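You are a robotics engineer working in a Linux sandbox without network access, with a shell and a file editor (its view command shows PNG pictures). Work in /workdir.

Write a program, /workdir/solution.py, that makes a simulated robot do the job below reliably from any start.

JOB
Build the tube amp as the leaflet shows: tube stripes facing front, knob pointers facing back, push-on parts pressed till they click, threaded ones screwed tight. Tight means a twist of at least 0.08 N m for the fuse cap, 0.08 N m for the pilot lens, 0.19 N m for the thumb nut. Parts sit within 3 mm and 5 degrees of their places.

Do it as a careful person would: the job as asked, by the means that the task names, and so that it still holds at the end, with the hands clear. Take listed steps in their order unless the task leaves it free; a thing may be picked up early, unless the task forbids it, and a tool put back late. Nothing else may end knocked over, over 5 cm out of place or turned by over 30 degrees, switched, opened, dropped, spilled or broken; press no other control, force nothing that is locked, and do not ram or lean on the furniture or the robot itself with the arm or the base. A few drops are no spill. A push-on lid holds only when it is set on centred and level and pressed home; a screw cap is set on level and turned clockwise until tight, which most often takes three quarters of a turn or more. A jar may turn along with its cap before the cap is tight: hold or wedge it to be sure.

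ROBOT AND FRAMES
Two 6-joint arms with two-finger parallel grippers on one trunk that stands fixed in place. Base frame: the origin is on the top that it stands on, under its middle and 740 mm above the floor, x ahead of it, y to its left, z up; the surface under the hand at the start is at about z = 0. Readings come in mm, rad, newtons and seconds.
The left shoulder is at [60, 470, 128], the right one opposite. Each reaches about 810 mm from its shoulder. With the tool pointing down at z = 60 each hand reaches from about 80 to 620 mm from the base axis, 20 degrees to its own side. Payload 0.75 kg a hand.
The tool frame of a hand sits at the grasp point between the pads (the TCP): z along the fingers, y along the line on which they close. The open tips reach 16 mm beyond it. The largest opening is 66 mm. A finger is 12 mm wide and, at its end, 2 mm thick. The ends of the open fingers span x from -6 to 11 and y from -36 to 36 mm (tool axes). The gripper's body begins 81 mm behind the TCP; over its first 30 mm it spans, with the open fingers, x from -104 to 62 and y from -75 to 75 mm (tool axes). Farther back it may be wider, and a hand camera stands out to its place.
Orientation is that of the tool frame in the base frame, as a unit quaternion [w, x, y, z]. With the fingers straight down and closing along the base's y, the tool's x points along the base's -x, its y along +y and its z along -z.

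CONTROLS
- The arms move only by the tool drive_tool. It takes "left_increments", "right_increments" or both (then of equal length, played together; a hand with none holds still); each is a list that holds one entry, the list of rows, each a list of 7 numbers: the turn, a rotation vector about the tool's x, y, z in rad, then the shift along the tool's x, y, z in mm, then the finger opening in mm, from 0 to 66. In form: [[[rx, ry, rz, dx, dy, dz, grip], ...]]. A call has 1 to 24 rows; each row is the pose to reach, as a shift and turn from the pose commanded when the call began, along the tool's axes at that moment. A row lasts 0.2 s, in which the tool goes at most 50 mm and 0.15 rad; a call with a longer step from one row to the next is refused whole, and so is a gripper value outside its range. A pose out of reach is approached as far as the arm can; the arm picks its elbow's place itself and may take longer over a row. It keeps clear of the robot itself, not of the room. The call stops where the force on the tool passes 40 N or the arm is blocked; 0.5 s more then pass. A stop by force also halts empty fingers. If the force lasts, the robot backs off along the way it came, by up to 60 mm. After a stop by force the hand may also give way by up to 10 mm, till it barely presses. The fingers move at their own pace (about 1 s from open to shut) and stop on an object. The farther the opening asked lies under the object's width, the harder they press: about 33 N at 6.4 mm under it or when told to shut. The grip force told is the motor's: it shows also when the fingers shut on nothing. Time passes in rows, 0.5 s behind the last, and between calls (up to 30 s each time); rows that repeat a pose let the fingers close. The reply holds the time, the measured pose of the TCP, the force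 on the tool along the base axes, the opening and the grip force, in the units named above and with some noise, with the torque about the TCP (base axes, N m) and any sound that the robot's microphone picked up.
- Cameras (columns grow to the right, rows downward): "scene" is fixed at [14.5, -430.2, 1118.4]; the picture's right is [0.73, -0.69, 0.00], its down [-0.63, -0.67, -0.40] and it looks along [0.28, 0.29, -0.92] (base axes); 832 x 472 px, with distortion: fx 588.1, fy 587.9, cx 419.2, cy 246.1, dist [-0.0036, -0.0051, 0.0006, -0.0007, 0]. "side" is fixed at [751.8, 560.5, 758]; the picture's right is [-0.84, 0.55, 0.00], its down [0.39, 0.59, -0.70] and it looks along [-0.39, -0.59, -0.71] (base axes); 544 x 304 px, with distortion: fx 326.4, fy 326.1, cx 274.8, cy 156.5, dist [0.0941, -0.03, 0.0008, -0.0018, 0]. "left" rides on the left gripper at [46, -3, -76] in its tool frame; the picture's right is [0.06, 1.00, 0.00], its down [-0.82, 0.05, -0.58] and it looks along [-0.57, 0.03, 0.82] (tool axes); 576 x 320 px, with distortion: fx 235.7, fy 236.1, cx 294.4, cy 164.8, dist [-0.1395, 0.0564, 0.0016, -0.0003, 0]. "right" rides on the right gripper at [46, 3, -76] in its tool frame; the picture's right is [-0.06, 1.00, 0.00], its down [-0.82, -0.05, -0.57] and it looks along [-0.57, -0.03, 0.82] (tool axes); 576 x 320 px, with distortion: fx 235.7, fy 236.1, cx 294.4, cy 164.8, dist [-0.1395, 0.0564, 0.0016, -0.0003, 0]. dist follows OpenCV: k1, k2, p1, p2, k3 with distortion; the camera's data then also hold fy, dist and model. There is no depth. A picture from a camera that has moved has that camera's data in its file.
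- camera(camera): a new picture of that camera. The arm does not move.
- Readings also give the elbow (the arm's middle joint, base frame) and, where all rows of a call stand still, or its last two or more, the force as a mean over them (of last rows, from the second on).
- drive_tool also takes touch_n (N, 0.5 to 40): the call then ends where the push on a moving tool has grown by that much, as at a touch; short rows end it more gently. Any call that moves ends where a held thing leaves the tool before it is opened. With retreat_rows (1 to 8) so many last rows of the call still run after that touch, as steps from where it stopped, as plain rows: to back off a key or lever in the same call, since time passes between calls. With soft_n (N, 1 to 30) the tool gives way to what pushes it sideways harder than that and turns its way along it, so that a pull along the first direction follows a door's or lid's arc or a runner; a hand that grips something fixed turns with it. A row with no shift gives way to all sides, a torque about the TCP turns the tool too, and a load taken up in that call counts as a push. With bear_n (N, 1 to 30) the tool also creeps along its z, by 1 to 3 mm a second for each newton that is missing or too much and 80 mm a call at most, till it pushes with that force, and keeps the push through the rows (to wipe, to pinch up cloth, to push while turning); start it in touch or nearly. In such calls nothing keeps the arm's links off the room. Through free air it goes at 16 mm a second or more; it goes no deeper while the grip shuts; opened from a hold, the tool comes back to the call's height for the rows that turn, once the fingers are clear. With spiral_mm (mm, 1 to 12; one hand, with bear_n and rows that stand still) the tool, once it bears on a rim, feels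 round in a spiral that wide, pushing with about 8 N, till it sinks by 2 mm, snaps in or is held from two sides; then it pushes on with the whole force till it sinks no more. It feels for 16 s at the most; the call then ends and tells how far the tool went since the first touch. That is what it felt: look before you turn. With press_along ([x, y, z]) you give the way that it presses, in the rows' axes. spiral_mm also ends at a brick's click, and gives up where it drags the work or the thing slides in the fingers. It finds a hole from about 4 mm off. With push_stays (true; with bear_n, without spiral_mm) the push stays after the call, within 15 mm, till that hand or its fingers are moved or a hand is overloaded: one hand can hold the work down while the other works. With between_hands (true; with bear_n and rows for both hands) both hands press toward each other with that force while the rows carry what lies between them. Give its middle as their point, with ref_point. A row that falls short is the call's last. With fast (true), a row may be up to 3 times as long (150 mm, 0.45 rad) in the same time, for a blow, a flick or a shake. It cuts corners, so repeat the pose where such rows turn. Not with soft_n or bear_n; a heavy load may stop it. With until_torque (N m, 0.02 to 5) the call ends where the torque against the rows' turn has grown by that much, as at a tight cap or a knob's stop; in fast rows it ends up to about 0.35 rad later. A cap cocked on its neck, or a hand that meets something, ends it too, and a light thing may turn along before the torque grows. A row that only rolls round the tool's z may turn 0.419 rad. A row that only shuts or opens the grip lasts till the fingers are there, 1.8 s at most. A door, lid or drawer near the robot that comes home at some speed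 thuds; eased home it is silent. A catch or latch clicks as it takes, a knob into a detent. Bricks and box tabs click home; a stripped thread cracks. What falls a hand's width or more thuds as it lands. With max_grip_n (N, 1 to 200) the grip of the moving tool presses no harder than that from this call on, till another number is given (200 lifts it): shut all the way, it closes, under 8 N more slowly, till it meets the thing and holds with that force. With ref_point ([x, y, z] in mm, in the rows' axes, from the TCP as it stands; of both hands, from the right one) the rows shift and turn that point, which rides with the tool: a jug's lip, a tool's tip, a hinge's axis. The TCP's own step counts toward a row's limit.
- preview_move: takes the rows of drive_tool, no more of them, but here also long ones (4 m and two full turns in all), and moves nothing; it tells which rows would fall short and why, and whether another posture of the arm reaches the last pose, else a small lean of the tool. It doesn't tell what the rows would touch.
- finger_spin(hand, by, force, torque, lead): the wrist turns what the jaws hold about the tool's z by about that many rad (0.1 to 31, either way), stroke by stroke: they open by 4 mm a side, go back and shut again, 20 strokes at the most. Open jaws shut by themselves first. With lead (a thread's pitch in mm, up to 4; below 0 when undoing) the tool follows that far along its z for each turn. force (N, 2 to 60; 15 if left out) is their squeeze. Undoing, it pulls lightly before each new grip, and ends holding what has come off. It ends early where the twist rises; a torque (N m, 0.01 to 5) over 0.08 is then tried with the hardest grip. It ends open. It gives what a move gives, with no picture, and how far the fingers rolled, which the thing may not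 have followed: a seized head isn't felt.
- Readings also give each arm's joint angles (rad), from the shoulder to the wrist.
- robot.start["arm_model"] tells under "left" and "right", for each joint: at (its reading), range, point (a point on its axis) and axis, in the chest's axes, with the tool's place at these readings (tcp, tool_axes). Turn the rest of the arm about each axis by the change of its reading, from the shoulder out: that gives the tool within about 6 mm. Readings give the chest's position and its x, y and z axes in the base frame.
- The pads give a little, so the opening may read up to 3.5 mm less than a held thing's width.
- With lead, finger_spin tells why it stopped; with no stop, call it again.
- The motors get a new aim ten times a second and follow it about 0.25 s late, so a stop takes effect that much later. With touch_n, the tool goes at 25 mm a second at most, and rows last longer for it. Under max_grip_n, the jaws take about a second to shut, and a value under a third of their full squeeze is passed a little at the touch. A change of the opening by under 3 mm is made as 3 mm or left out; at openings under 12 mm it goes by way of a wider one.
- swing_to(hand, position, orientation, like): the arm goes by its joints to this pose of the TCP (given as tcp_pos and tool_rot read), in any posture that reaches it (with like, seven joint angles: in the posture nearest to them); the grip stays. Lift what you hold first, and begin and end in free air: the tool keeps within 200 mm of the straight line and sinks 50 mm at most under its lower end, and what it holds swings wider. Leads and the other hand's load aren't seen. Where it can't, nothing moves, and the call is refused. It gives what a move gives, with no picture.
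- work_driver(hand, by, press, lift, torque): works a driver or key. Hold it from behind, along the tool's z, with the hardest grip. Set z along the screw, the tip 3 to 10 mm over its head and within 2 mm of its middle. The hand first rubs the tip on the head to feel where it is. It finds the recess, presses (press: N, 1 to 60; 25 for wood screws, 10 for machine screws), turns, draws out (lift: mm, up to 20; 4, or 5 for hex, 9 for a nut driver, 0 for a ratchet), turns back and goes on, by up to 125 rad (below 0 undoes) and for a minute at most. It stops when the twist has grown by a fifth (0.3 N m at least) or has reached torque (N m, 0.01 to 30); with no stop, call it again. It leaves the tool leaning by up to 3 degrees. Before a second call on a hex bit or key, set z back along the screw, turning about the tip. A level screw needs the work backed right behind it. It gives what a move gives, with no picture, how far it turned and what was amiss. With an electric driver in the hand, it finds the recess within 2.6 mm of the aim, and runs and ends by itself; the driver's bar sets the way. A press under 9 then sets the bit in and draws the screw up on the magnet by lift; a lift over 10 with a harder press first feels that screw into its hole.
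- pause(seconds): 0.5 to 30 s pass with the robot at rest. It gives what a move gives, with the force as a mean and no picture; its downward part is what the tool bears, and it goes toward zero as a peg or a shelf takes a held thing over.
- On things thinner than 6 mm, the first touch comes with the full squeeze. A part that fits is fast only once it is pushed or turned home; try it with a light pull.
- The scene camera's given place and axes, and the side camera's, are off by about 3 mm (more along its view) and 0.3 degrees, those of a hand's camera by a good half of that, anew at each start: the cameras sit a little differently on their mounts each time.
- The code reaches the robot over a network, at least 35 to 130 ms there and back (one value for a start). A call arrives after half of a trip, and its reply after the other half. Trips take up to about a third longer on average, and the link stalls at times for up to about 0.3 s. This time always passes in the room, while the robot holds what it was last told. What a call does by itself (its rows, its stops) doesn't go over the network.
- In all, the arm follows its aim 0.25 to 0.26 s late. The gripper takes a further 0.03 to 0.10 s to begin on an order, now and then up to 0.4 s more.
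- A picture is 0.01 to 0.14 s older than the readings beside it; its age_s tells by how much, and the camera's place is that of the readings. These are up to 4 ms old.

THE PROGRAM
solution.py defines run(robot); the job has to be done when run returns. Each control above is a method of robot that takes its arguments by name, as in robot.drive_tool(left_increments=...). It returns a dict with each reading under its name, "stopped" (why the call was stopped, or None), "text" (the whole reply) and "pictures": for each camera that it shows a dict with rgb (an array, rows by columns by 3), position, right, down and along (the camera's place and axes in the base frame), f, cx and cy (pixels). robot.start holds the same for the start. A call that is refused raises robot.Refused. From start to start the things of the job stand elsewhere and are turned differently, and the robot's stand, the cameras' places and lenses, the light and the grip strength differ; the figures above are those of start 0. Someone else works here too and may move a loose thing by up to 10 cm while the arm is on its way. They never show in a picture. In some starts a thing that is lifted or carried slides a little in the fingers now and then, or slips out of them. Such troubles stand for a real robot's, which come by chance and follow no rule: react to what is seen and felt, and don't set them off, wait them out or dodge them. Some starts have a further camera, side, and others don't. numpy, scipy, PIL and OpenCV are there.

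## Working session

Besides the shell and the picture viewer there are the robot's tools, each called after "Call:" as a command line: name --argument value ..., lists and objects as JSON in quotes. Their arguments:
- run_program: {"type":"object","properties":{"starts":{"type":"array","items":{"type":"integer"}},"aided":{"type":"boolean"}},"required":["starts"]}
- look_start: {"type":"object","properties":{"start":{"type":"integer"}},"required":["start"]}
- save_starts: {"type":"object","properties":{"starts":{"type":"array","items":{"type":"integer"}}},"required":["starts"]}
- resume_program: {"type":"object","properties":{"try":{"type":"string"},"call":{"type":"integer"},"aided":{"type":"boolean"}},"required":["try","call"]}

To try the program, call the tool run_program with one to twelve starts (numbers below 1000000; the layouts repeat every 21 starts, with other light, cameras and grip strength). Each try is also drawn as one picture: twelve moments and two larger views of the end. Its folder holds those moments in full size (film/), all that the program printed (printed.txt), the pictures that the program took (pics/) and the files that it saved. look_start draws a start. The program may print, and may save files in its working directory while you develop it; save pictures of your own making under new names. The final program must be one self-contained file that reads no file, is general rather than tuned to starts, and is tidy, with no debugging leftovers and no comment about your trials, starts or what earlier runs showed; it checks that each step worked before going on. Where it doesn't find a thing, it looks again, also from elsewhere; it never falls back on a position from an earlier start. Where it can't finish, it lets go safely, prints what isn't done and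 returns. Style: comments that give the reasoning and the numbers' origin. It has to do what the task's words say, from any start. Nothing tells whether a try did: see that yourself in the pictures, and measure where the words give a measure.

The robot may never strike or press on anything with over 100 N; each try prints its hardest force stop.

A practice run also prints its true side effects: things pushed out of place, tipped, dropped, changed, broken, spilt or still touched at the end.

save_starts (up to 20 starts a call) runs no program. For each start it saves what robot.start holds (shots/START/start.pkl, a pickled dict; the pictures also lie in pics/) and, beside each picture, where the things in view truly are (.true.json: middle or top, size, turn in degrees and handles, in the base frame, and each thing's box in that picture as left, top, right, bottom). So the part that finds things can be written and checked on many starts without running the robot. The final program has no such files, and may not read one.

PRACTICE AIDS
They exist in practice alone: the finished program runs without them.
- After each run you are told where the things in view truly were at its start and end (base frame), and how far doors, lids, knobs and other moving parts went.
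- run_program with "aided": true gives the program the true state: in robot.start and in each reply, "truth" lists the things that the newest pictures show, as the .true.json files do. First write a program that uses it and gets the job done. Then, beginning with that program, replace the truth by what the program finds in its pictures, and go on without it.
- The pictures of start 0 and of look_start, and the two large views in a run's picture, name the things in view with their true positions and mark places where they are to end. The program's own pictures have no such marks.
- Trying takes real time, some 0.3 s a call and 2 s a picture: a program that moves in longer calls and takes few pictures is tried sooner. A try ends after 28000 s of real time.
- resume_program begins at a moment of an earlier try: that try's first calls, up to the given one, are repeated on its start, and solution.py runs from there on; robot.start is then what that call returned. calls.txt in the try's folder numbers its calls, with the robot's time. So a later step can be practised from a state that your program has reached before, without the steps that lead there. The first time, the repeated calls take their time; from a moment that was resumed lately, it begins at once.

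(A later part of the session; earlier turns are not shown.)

```bash
cd /workdir && cat src/d_shapes.py src/e_arm.py
```

```text
# ------------------------------------------------------------------------------------------------
# What the things look like
# ------------------------------------------------------------------------------------------------
# All sizes come from fitting these models to close hand-camera pictures taken from many sides.

class Printed:
    """A shape whose edges and dots lie on its top, so that the same ones show from anywhere above."""

    def __init__(self, edges, dots=()):
        self.edges, self.dots = np.vstack(edges), np.reshape(dots, (-1, 3))

    def marks(self, eye):
        return self.edges, self.dots

    def sketches(self, frames, eye):
        return frames, self.edges[::1 + len(self.edges) // 150], None


class Turned:
    """A shape that is round about its z. Its origin is the middle of its lower end."""

    def __init__(self, outline, rims, bends=(), glass=None, paints=(), mark=()):
        """Outline, rims and bends are pairs of z and radius. The outline bounds what is opaque, from the
        bottom up. Rims always show as edges; bends, the soft corners of a dome, only where the sight grazes
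        them. Glass is a clear wall: z from, z to and radius. Paints are z, radius and colour of places on
        the surface. The mark is the edges of a stripe or pointer."""
        self.outline = np.array(outline, float)
        self.height = self.outline[-1, 0]
        self.walls = [(*low, *high) for low, high in zip(self.outline, self.outline[1:]) if high[0] - low[0] > 1.4]
        if glass:
            self.walls.append((glass[0], glass[2], glass[1], glass[2]))
        self.rims, self.bends = (np.vstack([np.zeros((0, 7))] + [ring(0, 0, z, r, 0, int(8 + 2.4 * r)) for z, r in circles])
                                 for circles in (rims, bends))
        self.mark = np.vstack(mark) if mark else None
        spots = np.array([(r * np.cos(a), r * np.sin(a), z, PAINTS.index(paint))
                          for z, r, paint in paints for a in rad([-50, -25, 0, 25, 50])])
        # For searching: a fixed number of edge points and painted spots, as seen from every 10 degrees of height.
        self.edge_table, self.spot_table = [], []
        for angle in rad(np.arange(5, 180, 10)):
            eye = 300 * (np.sin(angle) * X + np.cos(angle) * Z) + self.height / 2 * Z
            edges, shown = self.marks(eye)[0], ~self.covers(spots[:, :3], eye)
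            self.edge_table.append(edges[np.linspace(0, len(edges) - 1, 60).astype(int)])
            self.spot_table.append(np.c_[spots[:, :3], np.where(shown, spots[:, 3], -1)])
        self.edge_table, self.spot_table = np.array(self.edge_table), np.array(self.spot_table)

    def facing(self, points, eye, dz):
        """Above zero where the wall dz higher than each point is turned toward the eye."""
        z, radius = points[:, 2] + dz, np.hypot(points[:, 0], points[:, 1])
        slope = (np.interp(z + 0.01, *self.outline.T) - np.interp(z - 0.01, *self.outline.T)) / 0.02
        return (np.c_[points[:, :2], -slope * radius] * (eye - points)).sum(1)

    def covers(self, points, eye):
        """Whether the shape hides these points of its own from the eye."""
        ray = points[..., None, :] + unit(eye - points)[..., None, :] * np.geomspace(1, 70, 16)[:, None]
        radius = np.interp(ray[..., 2], *self.outline.T, left=0, right=0)
        return (np.hypot(ray[..., 0], ray[..., 1]) < radius - 0.2).any(-1)

    def marks(self, eye):
        """The edges that an eye at this place sees, and no dots."""
        grazed = self.facing(self.bends[:, :3], eye, -0.1) * self.facing(self.bends[:, :3], eye, 0.1) < 0
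        edges = [self.rims, self.bends[grazed]]
        for z0, r0, z1, r1 in self.walls:
            graze = (r0 + (r1 - r0) / (z1 - z0) * (eye[2] - z0)) / np.hypot(*eye[:2])
            for side in (-1, 1) * int(abs(graze) < 1):
                a = np.arctan2(eye[1], eye[0]) + side * np.arccos(graze)
                out, count = np.array([np.cos(a), np.sin(a), 0]), int(np.ceil((z1 - z0) / 2.5))
                edges.append(line(r0 * out + z0 * Z, r1 * out + z1 * Z, 0, 2 * count + 1)[1::2])
        edges = np.vstack(edges)
        return edges[~self.covers(edges[:, :3], eye)], np.zeros((0, 3))

    def shows_mark(self, eyes, cosine=0.3):
        """Whether the mark is turned well toward these eyes: a pointer lies on the top, a stripe on the wall."""
        middle = self.mark[:, :3].mean(0)
        outward = Z if middle[2] >= self.height else unit(middle * [1, 1, 0])
        return unit(eyes - middle) @ outward > cosine

    def sketches(self, frames, eye):
        """The frames turned to face the eye, and the tabled edges and spots for each."""
        x, y, z = np.einsum("ni,nij->jn", eye - place_of(frames), frames[:, :3, :3])
        row = np.minimum(np.arctan2(np.hypot(x, y), z - self.height / 2) // rad(10), 17).astype(int)
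        return frames @ turn(Z, np.arctan2(y, x)), self.edge_table[row], self.spot_table[row]


class Marked:
    """A turned shape together with its stripe or pointer, once it is known roughly where that is."""

    def __init__(self, shape):
        self.shape = shape

    def marks(self, eye):
        edges, dots = self.shape.marks(eye)
        return np.vstack([edges] + [self.shape.mark] * int(self.shape.shows_mark(eye))), dots


def rectangle(x, y, z, polarity=0, count=25, corner=6):
    """Edge points of a level rectangle with these half sides, without its corners."""
    corners = np.array([(-x, -y, z), (x, -y, z), (x, y, z), (-x, y, z)], float)
    return np.vstack([line(a + corner * unit(b - a), b - corner * unit(b - a), polarity, count)
                      for a, b in zip(corners, np.roll(corners, -1, 0))])


# The chassis's frame lies on the table under the middle octal socket; x runs to the right and y to the back.
PLATE = 56.0
FUSE_AT, LENS_AT = (-155.0, -82.0), (157.0, -82.0)
KNOBS_AT = [(x, -72.0) for x in (34.0, 73.0, 112.0)]
SMALL_AT = [(x, -60.0) for x in (-104.0, -58.0, -12.0)]
CLAMPS_AT = [(x, 74.0) for x in (-29.0, 29.0)]
OCTALS_AT = [(x, 0.0) for x in (-58.0, 0.0, 58.0)]
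POSTS_AT = [(x, 0.0) for x in (-104.0, 104.0)]
FUSE_TOP, LENS_TOP, SHAFT_TOP, SMALL_TOP, CLAMP_TOP, OCTAL_TOP = 79.0, 66.0, 70.0, 64.5, 68.0, 71.0
POST_TOP, STUD_TOP = 160.0, 180.0

CHASSIS = Printed(
    [ring(*at, OCTAL_TOP - 0.55, 17.8, 0, 40) for at in OCTALS_AT]
    + [ring(*at, SMALL_TOP, 12.1, -1) for at in SMALL_AT] + [ring(*at, SMALL_TOP - 1, 6.2, 1, 20) for at in SMALL_AT]
    + [ring(*at, CLAMP_TOP, 15.7, 1, 36) for at in CLAMPS_AT]
    + [ring(*FUSE_AT, FUSE_TOP, 8.9, 0, 20), ring(*LENS_AT, LENS_TOP - 0.4, 10, 0, 20), ring(*LENS_AT, LENS_TOP, 7.5, 0, 20),
       line((-178.8, 105, 53.5), (-178.8, -105, 53.5), -1), line((178.8, -105, 53.5), (178.8, 105, 53.5), -1),
       line((170, 110.1, 52), (-170, 110.1, 52), -1, 40), line((-170, -110.1, 52), (170, -110.1, 52), -1, 40)],
    # Printed dots round the knob shafts, and the octal sockets' pin holes but for the two beside the keyway.
    [(x + 16.2 * np.sin(a), y + 16.2 * np.cos(a), PLATE) for x, y in KNOBS_AT for a in rad(np.arange(-135, 136, 27))]
    + [(x + 8.9 * np.cos(a), y + 8.9 * np.sin(a), OCTAL_TOP) for x, y in OCTALS_AT for a in rad(np.arange(-22.5, 203, 45))])
CHASSIS_BODY = box((-184, 184), (-110, 110), (0, PLATE))
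CHASSIS_FITTINGS = (
    [box((side * 88, side * 171), (63, 96), (PLATE, PLATE + 62)) for side in (-1, 1)]
    + [box((side * 99, side * 160), (50, 108), (PLATE, PLATE + 54)) for side in (-1, 1)]
    + [cylinder(*at, (PLATE, POST_TOP), 7) for at in POSTS_AT] + [cylinder(*at, (POST_TOP, STUD_TOP), 3) for at in POSTS_AT]
    + [cylinder(*at, (PLATE, OCTAL_TOP), 18) for at in OCTALS_AT] + [cylinder(*at, (PLATE, SMALL_TOP), 12) for at in SMALL_AT]
    + [cylinder(*at, (PLATE, CLAMP_TOP), 18) for at in CLAMPS_AT] + [cylinder(*at, (PLATE, SHAFT_TOP), 3) for at in KNOBS_AT]
    + [cylinder(*FUSE_AT, (PLATE, FUSE_TOP), 9), cylinder(*LENS_AT, (PLATE, LENS_TOP), 10)])

# Two boards hold the parts: one has rings for the tubes, the other rings for fuse and lens and rests for the guard.
BOARD_TOP = 8.0
BOARD_BODY = box((-126, 126), (-99, 99), (0, BOARD_TOP))
SMALL_RINGS, BIG_RINGS = ([(x, y) for y in (-62.0, 0.0, 62.0)] for x in (-96.0, -32.0))
FUSE_RING, LENS_RING = (90.0, 68.0), (90.0, 12.0)
TUBE_BOARD = Printed([rectangle(126, 99, BOARD_TOP, 0, 30)] + [ring(*at, 16, 13.3, 1, 12) for at in SMALL_RINGS]
                     + [ring(*at, 23.5, 18, 1, 12) for at in BIG_RINGS])
TUBE_BOARD_FITTINGS = [cylinder(*at, (0, 16), 13.5) for at in SMALL_RINGS] + [cylinder(*at, (0, 23.5), 18) for at in BIG_RINGS]
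KNOB_BOARD = Printed([rectangle(126, 99, BOARD_TOP, 0, 30), ring(*FUSE_RING, 30, 8.9, 0, 20), ring(*FUSE_RING, 30, 3.7, 0, 10),
                      ring(*LENS_RING, 16, 10.4, 0, 20), ring(*LENS_RING, 16, 6.4, 0, 14)])
KNOB_BOARD_FITTINGS = ([cylinder(*FUSE_RING, (0, 30), 9), cylinder(*LENS_RING, (0, 16), 10.5)]
                       + [box((x - 6, x + 6), (-90, -30), (0, 20)) for x in (-65, 65)])

# The leaflet stands on a wedge, 422 wide, and leans back by 28 degrees. Its frame lies at the middle of its foot.
LEAN = turn(Y, rad(28))
LEAFLET = Printed([moved_edges(LEAN, edges) for edges in (line((0, 205, 1), (0, -205, 1), -1, 60),
                                                          line((0, 211, 10), (0, 211, 200)), line((0, -211, 10), (0, -211, 200)))])
LEAFLET_BODY = box((0, 150), (-213, 213), (-80, 310)).moved(LEAN)


def octal_tube(height, base):
    """A big tube: spigot, base with its stripe, and in the glass a mica disc, the anode and a mirror dome."""
    dome = [(height - 8, 13.4), (height - 4, 11.2)]
    return Turned([(0, 4), (14, 4), (14, 15.8), (34, 15.8), (34, 4), (42, 4), (42, 13), (42.6, 13), (42.6, 7),
                   (height - 12.3, 7), (height - 12.3, 14.2), *dome, (height + 0.8, 0)],
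                  [(14, 15.8), (34, 15.8), (42.6, 13), (42.6, 7), (height - 12.3, 14.2)], dome, (34, height - 11, 14.3),
                  [(20, 15.8, base), (28, 15.8, base), (52, 7, "dark"), (height - 22, 7, "dark")],
                  [line((3.1, -16.1, 17), (3.1, -16.1, 32), -1, 10), line((-3.1, -16.1, 32), (-3.1, -16.1, 17), -1, 10)])


GUARD_BODY, GUARD_PITCH = box((-118, 118), (-23, 23), (0, 8)), 12
LENS_DOME = [(20.3, 8.3), (22.7, 6.9), (24.1, 3.9)]
SMALL_DOME = [(46.4, 10), (50.8, 7.6)]
SHAPES = {
    "fuse cap": Turned([(0, 3), (21.3, 3), (21.3, 12.1), (35, 12.1)], [(0, 3), (21.3, 12.1), (35, 12.1)],
                       paints=[(2, 3, "glint"), (19, 3, "glint"), (28, 12.1, "grey"), (35, 6, "grey")]),
    "pilot lens": Turned([(0, 6), (7, 6), (7, 11.7), (18, 11.7), (18, 9.1), *LENS_DOME, (24.6, 0)],
                         [(0, 6), (7, 6), (7, 11.7), (18, 11.7), (18, 9.1)], LENS_DOME,
                         paints=[(*at, "green") for at in LENS_DOME] + [(3, 6, "glint"), (12, 11.7, "glint")]),
    "knob": Turned([(0, 12.5), (2, 12.5), (2, 10.9), (18, 10.3)], [(0, 3.2), (1, 12.5), (18, 10.3)],
                   paints=[(0, 8, "dark"), (1, 12.5, "dark"), (7, 10.7, "dark"), (13, 10.5, "dark"), (18, 7, "grey")],
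                   # So many points, because the pointer's edges are far clearer than the black outline.
                   mark=[line((1.3, 1.5, 18.7), (1.3, 10, 18.7), -1, 100), line((-1.3, 10, 18.7), (-1.3, 1.5, 18.7), -1, 100)]),
    "small tube": Turned([(0, 1), (14, 1), (14, 9.3), (14.5, 9.3), (14.5, 5.1), (43.6, 5.1), (43.6, 10.3), *SMALL_DOME, (54.7, 0)],
                         [(14.5, 9.3), (14.5, 5.1), (43.6, 10.3)], SMALL_DOME, (7, 45, 10.5),
                         [(z, 5.1, "dark") for z in (19, 26, 33)] + [(52.5, 4, "grey")]),
    "shield": Turned([(0, 14.8), (10, 14.8), (13, 14.3), (60.2, 14.3), (62, 13)], [(0, 14.8), (0, 13.5), (62, 13), (62, 6.7)],
                     [(60.2, 14.3)], paints=[(z, 14.3, "red") for z in (15, 31, 47)] + [(62, 10, "red")]),
    "capacitor": Turned([(0, 13), (1, 14), (75, 14), (76, 13)], [(76, 11.5)], [(0, 13), (1, 14), (75, 14), (76, 13)],
                        paints=[(z, 14, "blue") for z in (15, 38, 61)] + [(0, 6, "blue"), (76, 6, "grey")]),
    "power tube": octal_tube(92, "dark"),
    "rectifier": octal_tube(84, "orange"),
    "guard": Printed([rectangle(118, 23, 8, 0, 20)] + [ring(x, 0, 8, 3.6, 0, 14) for x in (-104, 104)]
                     + [line((x + 2.6 * side, -14 * side, 8.4), (x + 2.6 * side, 14 * side, 8.4), -1, 4)
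                        for x in np.arange(-78, 79, GUARD_PITCH) for side in (-1, 1)]),
    "thumb nut": Turned([(0, 7), (4, 7), (4, 12.8), (14, 12.8)], [(0, 3.1), (0, 7), (4, 12.8), (14, 12.8), (14, 3.1)],
                        paints=[(4, 10, "brass"), (9, 12.8, "brass"), (14, 10, "brass"), (14, 6, "brass")]),
}




# ------------------------------------------------------------------------------------------------
# An arm: where it truly is, and how to get it where it should be
# ------------------------------------------------------------------------------------------------

# A joint comes to rest this far behind its command (friction) and this far below it (weight).
FRICTION = np.array([2.7, 15.0, 6.0, 2.5, 3.2, 3.4]) * 1e-3
SAG = np.array([0.0, 14.0, 5.0, 0.0, 3.0, 0.0]) * 1e-3
STIFFNESS = np.array([170, 220, 390, 62, 150, 20]) * 1e3  # N mm per rad, from pushing on the chassis
# What the readings leave open, as standard deviations: the joints' zeros, the twist of the arm's stand
# against the chassis as the scene camera has placed it, and the twist of the camera on its mount.
ERROR_SIZES = np.r_[rad([0.8, 0.5, 0.7, 2.0, 2.5, 3.0]), rad([0.2, 0.2, 0.6]), 6, 6, 1, rad([0.17] * 3), 1.3, 1.3, 1.8]
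VIEW_ERROR = spread(0.08, 0.25)  # what these errors leave unexplained of a camera's pose
ROW_TURN, ROW_SHIFT, ROWS = 0.14, 46.0, 20  # under drive_tool's limits, and a call stays under half a turn


class Ear:
    """Counts the push fits that are heard snapping home, less those that are heard popping out."""

    def __init__(self):
        self.clicks = 0

    def listen(self, reply):
        for sounds in reply["text"].split("heard:")[1:]:
            self.clicks += sounds.split("\n")[0].count("snap") - sounds.split("\n")[0].count("pop")
        return reply


class Arm:
    """Joint angles here are those read; poses are true ones, as far as the pictures have taught the errors."""

    def __init__(self, robot, side, ear):
        self.robot, self.side, self.ear = robot, side, ear
        model = robot.start["arm_model"][side]
        self.shoulder = np.add(robot.start["chest position"], model["point"][1])
        self.errors, self.doubt = np.zeros(18), np.diag(ERROR_SIZES ** 2)
        self.opening, self.part = FULL_OPENING, None
        self.note(robot.start)
        self.command, self.friction = self.joints - SAG, np.zeros(6)  # the latter: how far the command leads each joint
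        self.nominal_mount = inv(joint_frames(self.shoulder, self.joints)[-1]) @ camera_pose(robot.start["pictures"][side])

    def note(self, reply):
        """Takes over the readings of a reply."""
        w, *xyz = reply[self.side + "_tool_rot"]
        self.joints = solve_joints(self.shoulder, pose(reply[self.side + "_tcp_pos"], Rotation.from_quat([*xyz, w]).as_matrix()))
        self.width = reply[self.side + "_width"]

    @property
    def stand(self):
        return pose(self.shoulder) @ nudged(np.eye(4), self.errors[6:12]) @ pose(-self.shoulder)

    @property
    def mount(self):
        return self.nominal_mount @ nudged(np.eye(4), self.errors[12:])

    @property
    def tool(self):
        return self.tool_at(self.joints)

    def tool_at(self, joints):
        return self.stand @ joint_frames(self.shoulder, joints + self.errors[:6])[-1]

    def joints_for(self, tool):
        return solve_joints(self.shoulder, inv(self.stand) @ tool) - self.errors[:6]

    def error_slopes(self, joints=None):
        """How each error twists the camera."""
        joints = self.joints if joints is None else joints
        tool = self.tool_at(joints)
        camera = tool @ self.mount
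        return np.hstack([carried(place_of(camera) - place_of(tool)) @ jacobian(self.shoulder, joints + self.errors[:6]),
                          carried(place_of(camera) - self.shoulder), np.kron(np.eye(2), camera[:3, :3])])

    def picture(self):
        picture = self.ear.listen(self.robot.camera(camera=self.side))["pictures"][self.side]
        # The arm creeps on a little after a move, and the picture comes with the fresher reading.
        self.joints = solve_joints(self.shoulder, camera_pose(picture) @ inv(self.nominal_mount))
        view = View(picture, self.side)
        view.joints = self.joints
        view.block_fingers(inv(self.mount), self.width)
        self.locate(view)
        return view

    def locate(self, view):
        """Gives a view of this hand its pose, by the errors as they are known now."""
        slopes = self.error_slopes(view.joints)
        view.frame, view.doubt = self.tool_at(view.joints) @ self.mount, slopes @ self.doubt @ slopes.T + VIEW_ERROR

    def drive(self, rows, **options):
        """Plays rows of turn and shift with the fingers' present order. Gives why it stopped, if it did."""
        rows = np.c_[rows, np.full(len(rows), self.opening)]
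        reply = self.ear.listen(self.robot.drive_tool(**{self.side + "_increments": [rows.tolist()]}, **options))
        self.note(reply)
        stopped = reply["stopped"] or ("a pose is out of reach" if "out of reach" in reply["text"] else None)
        if stopped:
            self.command, self.friction = self.joints, np.clip(SAG, -FRICTION, FRICTION)  # a stop sets the command to the reading
        return stopped

    def strain(self, joints, force, point):
        """How far the command must lead the soft joints for the tool's point to push straight down with this force.
        A command that merely lies lower would also push sideways, and so tilt the part or slide the chassis."""
        lever = self.tool_at(joints)[:3, :3] @ point
        return -force * np.r_[np.cross(lever, Z), Z] @ jacobian(self.shoulder, joints + self.errors[:6]) / STIFFNESS

    def follow(self, path, rest=0, force=0.0, point=(0, 0, 0), pace=ROW_SHIFT, **options):
        """Moves through these joint angles, leading each joint by its friction, and pushing down if a force is given.
        The command goes at most `pace` mm a row and stands still for `rest` rows at the end."""
        leads = [self.friction]
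        for step in np.diff(np.vstack([self.joints, path]), axis=0):
            # A step of a tenth of the friction isn't worth turning the lead round, which is itself that uncertain.
            leads.append(np.clip(leads[-1] + 10 * step, -FRICTION, FRICTION))
        strains = np.array([self.strain(joints, force, point) for joints in path]) if force else 0
        commands = np.vstack([self.command, np.add(path, leads[1:]) - SAG + strains])
        while True:
            poses = joint_frames(self.shoulder, commands)[-1]
            steps = twist_between(poses[:-1], poses[1:])
            long = np.flatnonzero((norm(steps[:, :3], axis=1) > ROW_TURN) | (norm(steps[:, 3:], axis=1) > pace))
            if not len(long):
                break
            commands = np.insert(commands, long + 1, (commands[long] + commands[long + 1]) / 2, axis=0)
        poses = np.concatenate([poses] + [poses[-1:]] * rest)
        for first in range(0, len(poses) - 1, ROWS):
            rows = inv(poses[first]) @ poses[first + 1:first + 1 + ROWS]
            stopped = self.drive(np.c_[rotation_vector(rows[:, :3, :3]), place_of(rows)], **options)
            if stopped:
                return stopped
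        self.command, self.friction = commands[-1], leads[-1]
        if not force:  # in free air the readings show where the command truly lies
            self.friction = 0.7 * self.friction + 0.3 * np.clip(self.command + SAG - self.joints, -FRICTION, FRICTION)
            self.command = self.joints + self.friction - SAG
        return None

    def line(self, goal, step):
        """Joint angles along the straight line to a pose."""
        twist = twist_between(self.tool, goal)
        count = int(np.ceil(max(norm(twist[3:]) / step, norm(twist[:3]) / 0.1, 1e-6)))
        path = self.joints_for(nudged(self.tool, np.linspace(0, 1, count + 1)[1:, None] * twist))
        if joint_slack(path).min() < -0.1 or np.abs(np.diff(np.vstack([self.joints, path]), axis=0)).max() > 1.0:
            raise Trouble(f"the {self.side} arm can't go straight there")
        return path

    def glide(self, goal, step=12.0, **options):
        return self.follow(self.line(goal, step), **options)

    def settle(self, goal, point=(0, 0, 0), across=1.2, upright=1.8):
        """Goes straight to a pose and corrects till a point of the tool is within these mm of its place.
        Each move ends about 1 mm off by chance, so finer limits only mean more tries."""
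        def miss():
            return (apply(self.tool, [point]) - apply(goal, [point]))[0]

        for _ in range(4):
            off = miss()
            if norm(off[:2]) < across and abs(off[2]) < upright and norm(twist_between(self.tool, goal)[:3]) < rad(1):
                return
            # The shoulder has the most friction, and leaving the height as it is mostly spares it a reversal.
            stopped = self.glide(shift(z=off[2] * (abs(off[2]) < upright)) @ goal, rest=1)
            if stopped:
                raise Trouble(f"the {self.side} arm was stopped: {stopped}")
        if norm(miss()[:2]) > 4.5 or abs(miss()[2]) > 10:
            raise Trouble(f"the {self.side} arm does not get to its place")

    def relax(self):
        """Takes the push off, and stays where it is."""
        self.friction = np.zeros(6)
        self.follow([self.joints], pace=15)

    def feel_for_hole(self, radius):
        """Bears down lightly and feels round for the hole that a held part has missed."""
        self.drive(np.zeros((2, 6)), bear_n=8, spiral_mm=radius, press_along=(-self.tool[2, :3]).tolist())
        self.command, self.friction = self.joints, np.clip(SAG, -FRICTION, FRICTION)

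    def set_fingers(self, opening, **options):
        self.opening = float(np.clip(opening, 0, FULL_OPENING))
        self.drive(np.zeros((1, 6)), **options)
```

```bash
cd /workdir && cat src/e_things.py
```

```text
# ------------------------------------------------------------------------------------------------
# Things: finding them in pictures and keeping track of them
# ------------------------------------------------------------------------------------------------

MODEL_ERROR = spread(0.3, 0.15)  # edges are never quite where a model has them
SIZE_ERROR = 0.015  # blur makes dark things look smaller and light ones larger, and so misleads on their distance


def grid(xs, ys, step):
    """Rows and columns of points on the table."""
    return np.stack(np.meshgrid(np.arange(xs[0], xs[1] + 1e-6, step), np.arange(ys[0], ys[1] + 1e-6, step), [0.0]), -1)[:, :, 0]


class Thing:
    """Something rigid, with its pose and the covariance of that pose's twist."""

    def __init__(self, shape, body, frame=None, doubt=None):
        self.shape, self.body, self.frame, self.doubt = shape, body, frame, doubt

    def solids(self):
        return [] if self.frame is None else [solid.moved(self.frame) for solid in self.body]

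    def refine(self, view, solids, view_doubt=None):
        """A Kalman update from one picture. Gives the share of the thing's marks that were hit, or None if it isn't in view."""
        lever = carried(place_of(self.frame) - view.eye)
        outer = lever @ (view.doubt if view_doubt is None else view_doubt) @ lever.T + MODEL_ERROR
        sight = np.r_[0, 0, 0, place_of(self.frame) - view.eye]
        outer += np.outer(sight, sight) * SIZE_ERROR ** 2
        prior = 2 * (self.doubt + outer)
        found = fit(view, self.shape, self.frame, prior, solids)
        if found is not None and found.share >= 0.5:
            twist, noise = found.alone(self.frame, prior)
            gain = self.doubt @ inv(self.doubt + noise + outer)
            self.frame, self.doubt = nudged(self.frame, gain @ twist), (np.eye(6) - gain) @ self.doubt
        return found and found.share


class Stand(Thing):
    """The chassis, a board or the leaflet: it stands flat on the table and may slide when it is pushed."""

    def covers(self, points):
        """Whether these points lie over or under its body."""
        return self.solids()[0].distance(points * [1, 1, 0] + BOARD_TOP / 2 * Z) < 0

    def search(self, views, xs, ys, yaws=(0, 360)):
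        """Tries every place and turn within these bounds, then the best ones more finely."""
        def best(places, yaws, blur):
            results = []
            for yaw in yaws:
                scores = evidence(views, self.shape, pose(places) @ turn(Z, yaw), np.ones((len(views), len(places))), blur)
                results.append((scores.max(), yaw, places[scores.argmax()]))
            return sorted(results, key=lambda result: -result[0])

        rough, near = best(grid(xs, ys, 8).reshape(-1, 3), rad(np.arange(*yaws, 4)), 2.0), grid((-8, 8), (-8, 8), 2).reshape(-1, 3)
        score, yaw, place = max((best(place + near, yaw + rad(np.arange(-3, 3.1)), 1.0)[0] for _, yaw, place in rough[:8]),
                                key=lambda result: result[0])
        self.frame, self.doubt = pose(place) @ turn(Z, yaw), spread((0.1, 0.1, 1.5), (6, 6, 0.4))
        return score


@dataclass(eq=False)
class Kind:
    name: str
    count: int
    board: int  # on which of the two it is laid out
    core: float  # the height of a point deep in the part ...
    paint: str  # ... that shows this paint from every side
    sections: tuple  # its bulk as cylinders: z from, z to, radius
    rests: tuple  # the angles of its axis from the vertical at which it can lie
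    grips: tuple  # where along it the fingers may take it
    width: float  # between the fingers
    clutter: float = 0.96  # the most that rings, shadows and glints score as this part in close pictures
    twin: str = ""  # what it may be taken for from afar

    def __post_init__(self):
        self.shape = SHAPES[self.name]
        self.round = isinstance(self.shape, Turned)
        self.body = [cylinder(0, 0, (low, high), radius) for low, high, radius in self.sections] if self.round else [GUARD_BODY]
        self.height = self.sections[-1][1]
        self.marked = self.round and self.shape.mark is not None
        self.size = max(self.core, self.height - self.core, self.sections[-1][2])
        # Spheres that fill it: rows of x, y, z and radius.
        if self.round:
            rows = []
            for low, high, radius in self.sections:
                small = min(radius, (high - low) / 2)
                around = np.unique((ring(0, 0, 0, radius - small, count=8)[:, :2]).round(3), axis=0)
                rows += [(*at, z, small) for z in np.linspace(low + small, high - small, int((high - low - 1) / small)) for at in around]
            self.spheres = np.array(rows)
        else:
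            self.spheres = np.array([(x, y, 4, 4) for x in np.linspace(-114, 114, 20) for y in (-19, 0, 19)])
        # The tool's poses on it, by grip and by spin about its axis. A grip is a place on the part, a lean of the
        # hand about the line on which the fingers close, and a depth between the fingers.
        places = [h * Z for h in self.grips] if self.round else [(x, 0, 4) for x in self.grips]
        ways = list(itertools.product(places, range(-150, 151, 15)))
        if self.round and self.height < 40:  # where a small part stands on its head, the tips must stay off the table
            ways += itertools.product([(self.height - 11) * Z], range(135, 226, 15))
        grips = np.array([pose(place) @ turn(Y, rad(lean)) @ HAND_DOWN @ shift(-PAD, 0, -depth) for place, lean in ways for depth in (5, 10)])
        self.opening, self.spins = self.width + 10, 36 if self.round else 2
        hand = hand_spheres(self.opening)
        grips = grips[clearance(self.body, apply(grips, hand[:, :3]), hand[:, 3]) > 2.5]
        self.grasps = self.spun(np.arange(self.spins)) @ grips[:, None]

    def spun(self, steps):
        return turn(Z, steps * 2 * np.pi / self.spins)

    def fits_among(self, solids, frames, slack):
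        """Whether a part in these poses is clear of the solids."""
        return clearance(solids, apply(frames, self.spheres[:, :3]), self.spheres[:, 3]) > -slack

    def rest_height(self, pitch):
        """How high the core is when the part rests on a flat top at this angle."""
        return max((self.core - z) * np.cos(pitch) + radius * np.sin(pitch) for low, high, radius in self.sections for z in (low, high))


# In the order of the search: what is told apart most easily comes first and then stands in the way of mistakes.
ANY_WAY = (0, 60, 90, 120, 150, 180)
KINDS = {kind.name: kind for kind in (
    Kind("shield", 3, 0, 31, "red", ((0, 62, 14.8),), (0, 90, 180), (50, 40, 30), 28.6),
    Kind("capacitor", 2, 0, 38, "blue", ((0, 76, 14),), (0, 90, 180), (64, 52, 38), 28),
    Kind("thumb nut", 2, 1, 9, "brass", ((0, 4, 7), (4, 14, 12.8)), (0, 90, 180), (9, 11), 25.6),
    Kind("guard", 1, 1, 8, "grey", ((0, 8, 118),), (0,), (-50, -25, 0, 25, 50), 46),
    Kind("rectifier", 1, 0, 56, "dark", ((0, 14, 9), (14, 34, 16), (34, 85, 14.4)), (0, 90), (62, 52, 44), 28.8),
    Kind("power tube", 2, 0, 60, "dark", ((0, 14, 9), (14, 34, 16), (34, 93, 14.4)), (0, 90), (70, 58, 44), 28.8),
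    Kind("small tube", 3, 0, 46, "grey", ((0, 7, 6), (7, 55, 10.5)), (0, 90), (38, 30), 21),
    Kind("knob", 3, 1, 11, "grey", ((0, 18, 11.5),), (0, 95, 180), (9, 12), 21.4, clutter=1.2),
    Kind("pilot lens", 1, 1, 15, "green", ((0, 7, 6), (7, 18, 11.7), (18, 24.6, 5)), ANY_WAY, (12.5,), 23.4, twin="fuse cap"),
    Kind("fuse cap", 1, 1, 28, "grey", ((0, 21.3, 3), (21.3, 35, 12.1)), ANY_WAY[1:], (28,), 24.2, twin="pilot lens"),
)}


class Part(Thing):
    def __init__(self, kind, frame):
        super().__init__(kind.shape, kind.body, frame, spread(4, 2))
        self.kind = kind
        self.sure = False  # whether close pictures have shown that it is of this kind
        self.hold = None  # its pose in the tool's frame while it is held
        self.seat = None  # where it has been set in on the chassis
        self.way_back = None  # the move that puts it where it was taken from

    @property
    def core(self):
        return place_of(self.frame) + self.kind.core * axis_of(self.frame)

    @property
    def oriented(self):
        """Whether its turn about its axis is known, as far as that matters."""
        return not self.kind.marked or isinstance(self.shape, Marked)

    @property
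    def load(self):
        """Its spheres in the axes of the tool that holds it."""
        return np.c_[apply(self.hold, self.kind.spheres[:, :3]), self.kind.spheres[:, 3]]

    def taken_for(self, kind):
        """A part of another kind in its place."""
        return Part(kind, self.frame @ shift(z=self.kind.core - kind.core))

    def straighten(self):
        """What stands or lies nearly straight does so exactly: the table tells that better than the pictures."""
        axis = axis_of(self.frame)
        for rest in (Z, -Z, unit(axis * [1, 1, 0])):
            if angle_between(axis, rest) < rad(4):
                self.frame = aligned(self.frame @ shift(z=self.kind.core), rest) @ shift(z=-self.kind.core)

    def move(self, frame):
        turned = np.kron(np.eye(2), frame[:3, :3] @ self.frame[:3, :3].T)
        self.frame, self.doubt = frame, turned @ self.doubt @ turned.T

    def loosen(self, degrees, mm, frame=None):
        """Allows for a turn and a shift that no picture has shown yet: about the core, or along the axes of a frame."""
        frame = pose(self.core) if frame is None else frame
        lever = carried(place_of(self.frame - frame)) @ np.kron(np.eye(2), frame[:3, :3])
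        self.doubt = self.doubt + lever @ spread(degrees, mm) @ lever.T

    def find_mark(self, views, solids):
        """Turns the pose about the part's axis till the stripe or pointer meets the pictures'. Gives how well it does, up to 1."""
        shape = self.kind.shape
        frames = self.frame @ turn(Z, rad(np.arange(0, 360, 2)))
        total, count = 0, 0.3
        for view in views:
            uv, across = view.normals(shape.mark, inv(frames) @ view.frame)
            seen = shape.shows_mark(apply(inv(frames), [view.eye])[:, 0]) & view.sees(apply(frames, shape.mark[:, :3]), solids).all(1)
            # Both of its edges must be there, for one alone may be a highlight's.
            total += seen * view.agreement(view.slopes(0.8), uv, across, shape.mark[:, 6]).reshape(len(frames), 2, -1).mean(2).min(1)
            count += seen
        best = np.argmax(total / count)
        if (total / count)[best] > 0.35:  # true marks reach 0.6 to 0.8
            self.frame, self.shape = frames[best], Marked(shape)
            self.doubt[:3, :3] += np.outer(axis_of(self.frame), axis_of(self.frame)) * rad(3) ** 2
        return (total / count)[best]


@dataclass(eq=False)
class Seat:
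    """Where a part is to go: a socket of the chassis, a ring of a board, or just a place on the table."""
    kind: Kind
    stand: Stand
    spot: np.ndarray  # the part's pose in the stand's frame once it is home
    rims: tuple = ()  # how high above home it is where it has to get past an edge, from the top down
    play: float = 0.0  # how high it stays till it is pressed or screwed home
    torque: float = 0.0  # in N m, if it is screwed in
    part: Part = None
    fast: bool = False

    @property
    def depth(self):
        return max(self.rims, default=0)

    @property
    def filled(self):
        return self.part is not None and self.part.seat is self

    @property
    def frame(self):
        return self.spot if self.stand is None else self.stand.frame @ self.spot

    def holds(self, frames):
        """Whether a part in these poses stands in it, if only loosely."""
        x, y, z = np.moveaxis(place_of(inv(self.frame) @ frames), -1, 0)
        return (np.hypot(x, y) < 6) & (z > -6) & (z < self.depth + 4) & (axis_of(frames)[..., 2] > 0.85)


def chassis_seats(chassis):
    """The leaflet's steps 2 to 9, in its order. Heights are those of the part's lower end: at home, and at each edge that it must get past."""
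    rows = [("fuse cap", [FUSE_AT], 57.7, [FUSE_TOP], 4, 0.08),
            ("pilot lens", [LENS_AT], 59, [LENS_TOP], 4, 0.08),
            ("knob", KNOBS_AT, 59, [SHAFT_TOP], 1, 0),
            ("small tube", SMALL_AT, 58.5, [SMALL_TOP], 1, 0),
            ("shield", SMALL_AT, 56, [110, SMALL_TOP], 2, 0),
            ("capacitor", CLAMPS_AT, 56, [CLAMP_TOP], 1, 0),
            ("power tube", OCTALS_AT[:2], 57, [OCTAL_TOP], 1, 0),
            ("rectifier", OCTALS_AT[2:], 57, [OCTAL_TOP], 1, 0),
            ("guard", [(0, 0)], POST_TOP, [STUD_TOP], 0, 0),
            ("thumb nut", POSTS_AT, 168, [STUD_TOP], 4, 0.19)]
    return [Seat(KINDS[name], chassis, shift(*at, home), tuple(np.subtract(rims, home)), play, torque)
            for name, places, home, rims, play, torque in rows for at in places]


def evidence(views, shape, frames, weights, blur):
    """The likeness over all views. A view counts by its weight; what few views show counts less."""
    total, count = np.zeros(len(frames)), np.full(len(frames), 0.3)
    for view, weight in zip(views, weights):
        some = weight > 0
        if some.any():
            score, share = likeness(view, shape, frames[some], blur)
            total[some] += weight[some] * share * score
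            count[some] += weight[some] * share
    return total / count


def view_weights(views, points, solids):
    """How much each view tells about each point: nothing if it is hidden or far, and less from beyond 300 mm."""
    big, weights = [solid for solid in solids if solid.half.min() > 12], []
    for view in views:
        weight = np.minimum(300 / norm(points - view.eye, axis=-1), 1) ** 2
        weight[weight < 0.45] = 0
        weight[weight > 0] *= view.sees(points[weight > 0], big)
        weights.append(weight)
    return np.array(weights)


def promising(kind, views, cores, weights):
    """How promising each place for a core is: all views should show its paint there, among edges of every direction."""
    total = 0
    for view, weight in zip(views, weights):
        slopes, scale = view.slopes(1.3).astype(np.float32), min(0.5 * kind.size, 12) * view.focal[0] / 300
        xx, xy, yy = (cv2.GaussianBlur(slopes[..., i] * slopes[..., j], (0, 0), scale) for i, j in ((0, 0), (0, 1), (1, 1)))
        corner = np.sqrt(np.maximum(xx + yy - (kind.size < 30) * np.hypot(xx - yy, 2 * xy), 0))  # a long part's edges are parallel
        painted = cv2.GaussianBlur((view.paints >> PAINTS.index(kind.paint) & 1).astype(np.float32), (0, 0), 2)
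        total = total + weight * view.lookup(corner * (0.15 + painted ** 2), view.project(cores))
    return total / (weights.sum(0) + 0.5)


def seek(kind, views, places, weights, solids, sockets, guesses, random):
    """Seeks parts of a kind that rest on a grid of places or near one of the guessed poses. They are clear of the solids,
    or stand in one of the sockets. The weights are those of view_weights for the places. Gives scores and poses, the best first."""
    to_origin = shift(z=-kind.core)
    heights = np.array([kind.rest_height(pitch) for pitch in rad(kind.rests)])
    starts = [(frame @ inv(to_origin), view_weights(views, apply(frame, [kind.core * Z]), solids)[:, 0]) for frame in guesses]
    for pitch, height, promise in zip(rad(kind.rests), heights, promising(kind, views, places + heights[:, None, None, None] * Z, weights[:, None])):
        cores = places + height * Z
        promise[promise > 0] *= clearance(solids, cores[promise > 0][:, None], 0) > 3
        promise *= promise >= 0.6 * cv2.dilate(promise, np.ones((9, 9)))  # so that one bold thing can't take all tries
        best = np.unravel_index(np.argsort(-promise, None)[:min(int(6000 / kind.size), np.count_nonzero(promise))], promise.shape)
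        turns = 1 if kind.round and np.sin(pitch) < 0.01 else int(kind.size)
        frames = (pose(cores[best][:, None]) @ turn(Z, np.arange(turns) * 2 * np.pi / turns) @ turn(Y, pitch)).reshape(-1, 4, 4)
        tried = np.repeat(weights[:, best[0], best[1]], turns, 1)
        scores = evidence(views, kind.shape, frames @ to_origin, tried, 2.0)
        left = kind.fits_among(solids, frames @ to_origin, 6 if kind.round else 30)
        for _ in range(4 + 3 * kind.count):
            if left.any():
                i = np.flatnonzero(left)[scores[left].argmax()]
                starts.append((frames[i], tried[:, i]))
                left &= (norm(place_of(frames) - place_of(frames[i]), axis=1) > 12) | (axis_of(frames) @ axis_of(frames[i]) < 0)
    if not starts:
        return []

    # Each start climbs by random steps that get smaller.
    frames, weights = (np.array(column) for column in zip(*starts))
    for step, blur in ((2.0, 2.0), (2.0, 2.0), (1.5, 2.0), (1.5, 1.3), (1.0, 1.3), (0.7, 1.0), (0.4, 1.0)):
        twists = random.normal(0, step * np.r_[np.array([0.7, 0.7, 1]) / kind.size, 1, 1, 0.7], (len(frames), 40, 6))
        # Along its length a long part looks much the same, the guard even from stripe to stripe.
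        twists[:, 20:, 3:] += frames[:, None, :3, 2 * kind.round] * random.normal(0, step * kind.size / 12, (len(frames), 20, 1))
        twists[:, 0] = 0
        tried = nudged(frames[:, None], twists)
        scores = evidence(views, kind.shape, tried.reshape(-1, 4, 4) @ to_origin, np.repeat(weights.T, 40, 1), blur).reshape(-1, 40)
        scores -= ~np.any([kind.fits_among(solids, tried @ to_origin, 4)] + [seat.holds(tried @ to_origin) for seat in sockets], 0)
        frames, scores = tried[np.arange(len(frames)), scores.argmax(1)], scores.max(1)
    return [(scores[i], frames[i] @ to_origin) for i in np.argsort(-scores)]
```

```bash
cd /workdir && sed -n 1,215p src/f_cell.py
```

```text
# ------------------------------------------------------------------------------------------------
# The work cell: what stands where, and ways through it
# ------------------------------------------------------------------------------------------------

TABLE = box((-150, 900), (-900, 900), (-100, 0))
# The stretch of table that the arms can work on.
FIELD_X, FIELD_Y = (80, 580), (-580, 505)
HALVES = ((10, FIELD_Y[1]), (FIELD_Y[0], -10))  # the left arm's share of it and the right arm's
TALLEST = 110  # no loose part is higher: a tube in its ring reaches 103


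def rod(start, end, radius):
    middle = aligned(pose(np.add(start, end) / 2), np.subtract(end, start))
    return Solid(middle, np.array([radius, radius, norm(np.subtract(end, start)) / 2]), True)


class Cell:
    def __init__(self, robot):
        self.robot, self.ear = robot, Ear()
        self.arms = [Arm(robot, side, self.ear) for side in ("left", "right")]
        self.random = np.random.default_rng(1)
        # The trunk is a pole that rises from the origin and leans back by 0.3; each arm stands on a foot under its shoulder.
        # All are taken as wide as the robot itself keeps its arms off them.
        self.furniture = [TABLE, cylinder(0, 0, (0, 90), 55), rod((0, 0, 0), (-240, 0, 800), 52)]
        self.furniture += [cylinder(*arm.shoulder[:2], zs, radius) for arm in self.arms for zs, radius in (((0, 90), 120), ((0, 130), 92))]
        self.chassis = Stand(CHASSIS, [CHASSIS_BODY, *CHASSIS_FITTINGS])
        self.boards = [Stand(TUBE_BOARD, [BOARD_BODY, *TUBE_BOARD_FITTINGS]), Stand(KNOB_BOARD, [BOARD_BODY, *KNOB_BOARD_FITTINGS])]
        self.leaflet = Stand(LEAFLET, [LEAFLET_BODY])
        self.seats, self.parts = chassis_seats(self.chassis), []
        self.unseen = [box(FIELD_X, FIELD_Y, (0, STUD_TOP)), box((480, 700), (-660, -170), (0, 300))]  # may hold things not yet found
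        self.last_seen = {}  # by kind, where a missing part last was
        self.mistakes = []  # kind and place of what looked like a part only from afar

    def things(self, but=()):
        """The solids of all that stands on the table."""
        return [solid for thing in [self.chassis, *self.boards, self.leaflet, *self.parts] if thing not in but for solid in thing.solids()]

    def loose_solids(self, but=()):
        return [solid for part in self.parts if not part.seat and part not in but for solid in part.solids()]

    def solids(self, arm, but=()):
        """All that this arm must keep clear of."""
        other = self.other(arm)
        joints = [place_of(frame) for frame in joint_frames(other.shoulder, other.joints)]
        links = [rod(joints[1], joints[2], 50), rod(joints[2], joints[4], 50), box((-105, 65), (-78, 78), (-230, TIP)).moved(other.tool)]
        return self.furniture + links + self.things([*but, arm.part])

    def gaps(self, arm, joints, opening, solids, load=None):
        """The least gap between the solids and the arm, its hand and its load (spheres in tool axes)."""
        spheres = hand_spheres(opening) if load is None else np.vstack([hand_spheres(opening), load])
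        links, radii = arm_spheres(arm.shoulder, joints)
        return np.minimum(clearance(solids, apply(arm.tool_at(joints), spheres[:, :3]), spheres[:, 3]),
                          clearance(solids, links[..., 4:, :], radii[4:]))

    def route(self, arm, goal):
        """Joint angles, a row apart, on a free way to the goal. Ways grow from both ends, first upward and then
        at random, till two of them can be joined."""
        ends, solids = np.array([arm.joints, goal]), self.solids(arm)
        opening, load = (arm.width, arm.part.load) if arm.part else (max(arm.opening, arm.width), None)
        outline = BODY_SPHERES[:, :3] if load is None else np.vstack([BODY_SPHERES, load])[:, :3]
        end_gaps = [(group, self.gaps(arm, ends, opening, group, load)) for group in (solids, self.unseen)]

        def leg(start, end):
            """Steps that move no part of the hand by much more than 12 mm."""
            points = apply(arm.tool_at(np.linspace(start, end, 13)), np.vstack([outline, TIP * Z]))
            return np.linspace(start, end, int(norm(np.diff(points, axis=0), axis=-1).max()) + 2)[1:]

        def free(start, end, boldness):
            """The hand strays some 10 mm from a fast path; near the ends it may be as close to things as it is there."""
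            path = leg(start, end)
            allowance = 0.2 * (1 - boldness) * norm(place_of(arm.tool_at(path))[:, None] - place_of(arm.tool_at(ends)), axis=-1) - 1.5
            return all(np.all(self.gaps(arm, path, opening, group, load) >= np.minimum((gaps + allowance).min(1), 20 - 10 * boldness))
                       for group, gaps in end_gaps)

        def raised(joints, height):
            """The tool that much higher, or if that is out of reach, the wrist drawn in with its angles kept."""
            out = arm.joints_for(shift(z=height) @ arm.tool_at(joints))
            if joint_slack(out) > 0 and np.abs(out - joints).max() < 0.8:
                return out
            return np.clip(joints + height / 400 * np.array([0, -1, 0, 0, np.cos(joints[3]), 0]), JOINT_LOW, JOINT_HIGH)

        def stops():
            trees = [[[end]] for end in ends]
            if free(*ends, 0):
                return ends
            for n in range(400):
                tree, others, boldness = trees[n % 2], trees[1 - n % 2], min(n / 150, 1)
                if n < 8:
                    way, stop = tree[-1], raised(tree[-1][-1], 45)
                else:
                    way = tree[self.random.integers(len(tree))]
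                    stop = raised(way[-1], self.random.uniform(0, 80)) + self.random.normal(0, self.random.uniform(0.02, 0.4), 6)
                if joint_slack(stop) >= 0 and free(way[-1], stop, boldness):
                    tree.append(way + [stop])
                    for other in sorted(others, key=lambda other: norm(other[-1] - stop))[:4]:
                        if free(stop, other[-1], boldness):
                            return (tree[-1] + other[::-1])[::1 - 2 * (n % 2)]
            raise Trouble(f"no free way for the {arm.side} arm")

        way = stops()
        path = np.vstack([leg(start, end) for start, end in zip(way, way[1:])])
        # Three steps make a row in the open, one near things.
        row = np.cumsum(1 / np.clip(self.gaps(arm, path, opening, solids, load) // 8, 1, 3) + 1e-6).astype(int)
        return path[np.r_[np.diff(row, prepend=0)[:-1] > 0, True]]

    def travel(self, arm, joints):
        stopped = arm.follow(self.route(arm, joints), rest=1)
        if stopped:
            raise Trouble(f"the {arm.side} arm was stopped on its way: {stopped}")

    def other(self, arm):
        return self.arms[1 - self.arms.index(arm)]

    def park(self, arm):
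        """Beside its own foot an arm is out of the other's way and out of the scene camera's view of the table."""
        joints = arm.joints_for(shift(200, np.sign(arm.shoulder[1]) * 560, 300) @ HAND_DOWN)
        if np.abs(joints - arm.joints).max() > 0.15:
            self.travel(arm, joints)

    def viewpoints(self, arm, targets, distances, tilts, count=150):
        """Free postures that aim the hand's camera at one of the targets, from a distance and at an angle from
        straight above within these bounds. Gives their joint angles and camera poses."""
        n, random = 8000, self.random
        about = turn(Z, random.uniform(0, 2 * np.pi, n))
        cameras = about @ turn(Y, rad(random.uniform(*tilts, n))) @ turn(Z, random.uniform(0, 2 * np.pi, n)) @ HAND_DOWN
        aim = cameras[:, :3, :3] @ unit(np.array([0, -0.25, 1]))  # the fingers cover part of the picture's lower half
        cameras[:, :3, 3] = random.choice(np.reshape(targets, (-1, 3)), n) - aim * random.uniform(*distances, (n, 1))
        joints = arm.joints_for(cameras @ inv(arm.mount))
        keep = np.flatnonzero(joint_slack(joints) > 0.03)[:3 * count]
        if len(keep):
            keep = keep[self.gaps(arm, joints[keep], arm.opening, self.solids(arm) + self.unseen) >= 18][:count]
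        return joints[keep], cameras[keep]

    def look_from_best(self, arm, joints, merits):
        """Takes a picture from the posture of the highest merit, less a little for the way there."""
        for i in np.argsort(0.1 * np.abs(joints - arm.joints).max(1) - merits)[:8]:
            try:
                self.travel(arm, joints[i])
                return self.look(arm)
            except Trouble:
                continue
        raise Trouble(f"the {arm.side} arm finds no place to look from")

    def look(self, arm):
        """A picture by the hand's camera. Where it shows the chassis, that tells the arm's errors and
        how far the chassis has slid: a Kalman update of both."""
        view, chassis = arm.picture(), self.chassis
        if arm.part:
            arm.part.move(arm.tool @ arm.part.hold)

        def seen_through_errors():
            """The twist of the chassis that the picture would show for each error and each slide."""
            lever = carried(place_of(chassis.frame) - place_of(arm.tool @ arm.mount))
            return np.hstack([-lever @ arm.error_slopes(), np.eye(6)]), lever

        slopes, lever = seen_through_errors()
        doubt, unmodelled = block_diag(arm.doubt, chassis.doubt), lever @ VIEW_ERROR @ lever.T
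        prior = slopes @ doubt @ slopes.T + unmodelled
        found = fit(view, CHASSIS, chassis.frame, 2 * prior, self.things()[1:])
        # Right fits hit 60 to 90 percent of the marks, wrong ones under 40.
        view.tracked = found is not None and found.hits >= 40 and found.share >= 0.5
        if view.tracked:
            seen, noise = found.alone(chassis.frame, 2 * prior)
            noise += unmodelled + spread((0.25, 0.25, 0.05), 0.15)  # a model error, as for all things
            seen, errors, frame, change = inv(view.frame) @ nudged(chassis.frame, seen), arm.errors, chassis.frame, np.zeros(24)
            for _ in range(2):
                slopes, _ = seen_through_errors()
                gain = doubt @ slopes.T @ inv(slopes @ doubt @ slopes.T + noise)
                change = gain @ (twist_between(chassis.frame, arm.tool @ arm.mount @ seen) + slopes @ change)
                arm.errors, chassis.frame = errors + change[:18], nudged(frame, change[18:])
            doubt = (np.eye(24) - gain @ slopes) @ doubt
            arm.doubt, chassis.doubt = doubt[:18, :18], doubt[18:, 18:]
            arm.locate(view)
            for part in self.parts:
                if part is arm.part:
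                    part.move(arm.tool @ part.hold)
                elif part.seat:
                    part.move(chassis.frame @ inv(frame) @ part.frame)
        return view

    def slid(self):
        """Allows for the chassis having slid a little under a push."""
        self.chassis.doubt = self.chassis.doubt + spread((0, 0, 0.15), (0.4, 0.4, 0))

    def calibrate(self, arm):
        """Looks at the chassis from the postures that tell most about the arm's errors. Gives the views."""
        targets = apply(self.chassis.frame, grid((-120, 120), (-70, 40), 10).reshape(-1, 3) + PLATE * Z)
        joints, _ = self.viewpoints(arm, targets, (170, 300), (0, 50))
        views = []
        while sum(view.tracked for view in views) < 7:  # after seven the next view is foreseen within 0.5 mm
            if len(views) > 14:
                raise Trouble(f"the {arm.side} camera does not make out the chassis")
            news = [np.linalg.slogdet(np.eye(6) + inv(4 * VIEW_ERROR) @ slopes @ arm.doubt @ slopes.T)[1]
                    for slopes in map(arm.error_slopes, joints)]
            views.append(self.look_from_best(arm, joints, 0.4 * np.array(news)))
            joints = joints[np.abs(joints - arm.joints).max(1) > 0.15]
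        return views

    def survey(self, arm, xs, ys, times=3):
        """Takes pictures till the table within these bounds has been seen so many times from near, as far as the arm can."""
        def sighted(camera):
            """Marks the points that lie in the picture's upper part or between the fingers."""
            x, y, z = np.moveaxis((points - camera[..., None, :3, 3]) @ camera[..., :3, :3], -1, 0)
            steep = camera[..., None, 2, 3] > 0.62 * np.sqrt(x * x + y * y + z * z)
            return steep & (z < 380) & (y > -0.62 * z) & (np.abs(x) < 1.1 * z) & ((y < -0.12 * z) | (y < 0.6 * z) & (np.abs(x) < 0.25 * z))

        points = self.places(xs, ys)[::5, ::5].reshape(-1, 3)
        points = points[clearance(self.obstacles(self.parts), points[:, None] + 10 * Z, 0) > 0]
        joints, cameras = self.viewpoints(arm, points, (210, 310), (0, 35), 300)
        sights, views = sighted(cameras), []
        wanted = times * sights.any(0).astype(float)
        while len(views) < 5 * times and len(joints) and (wanted > 0).mean() > 0.04:
            merits = (sights * wanted ** 2).sum(1)
            views.append(self.look_from_best(arm, joints, 3 * merits / merits.max()))
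            wanted = np.maximum(wanted - sighted(views[-1].frame), 0)
```

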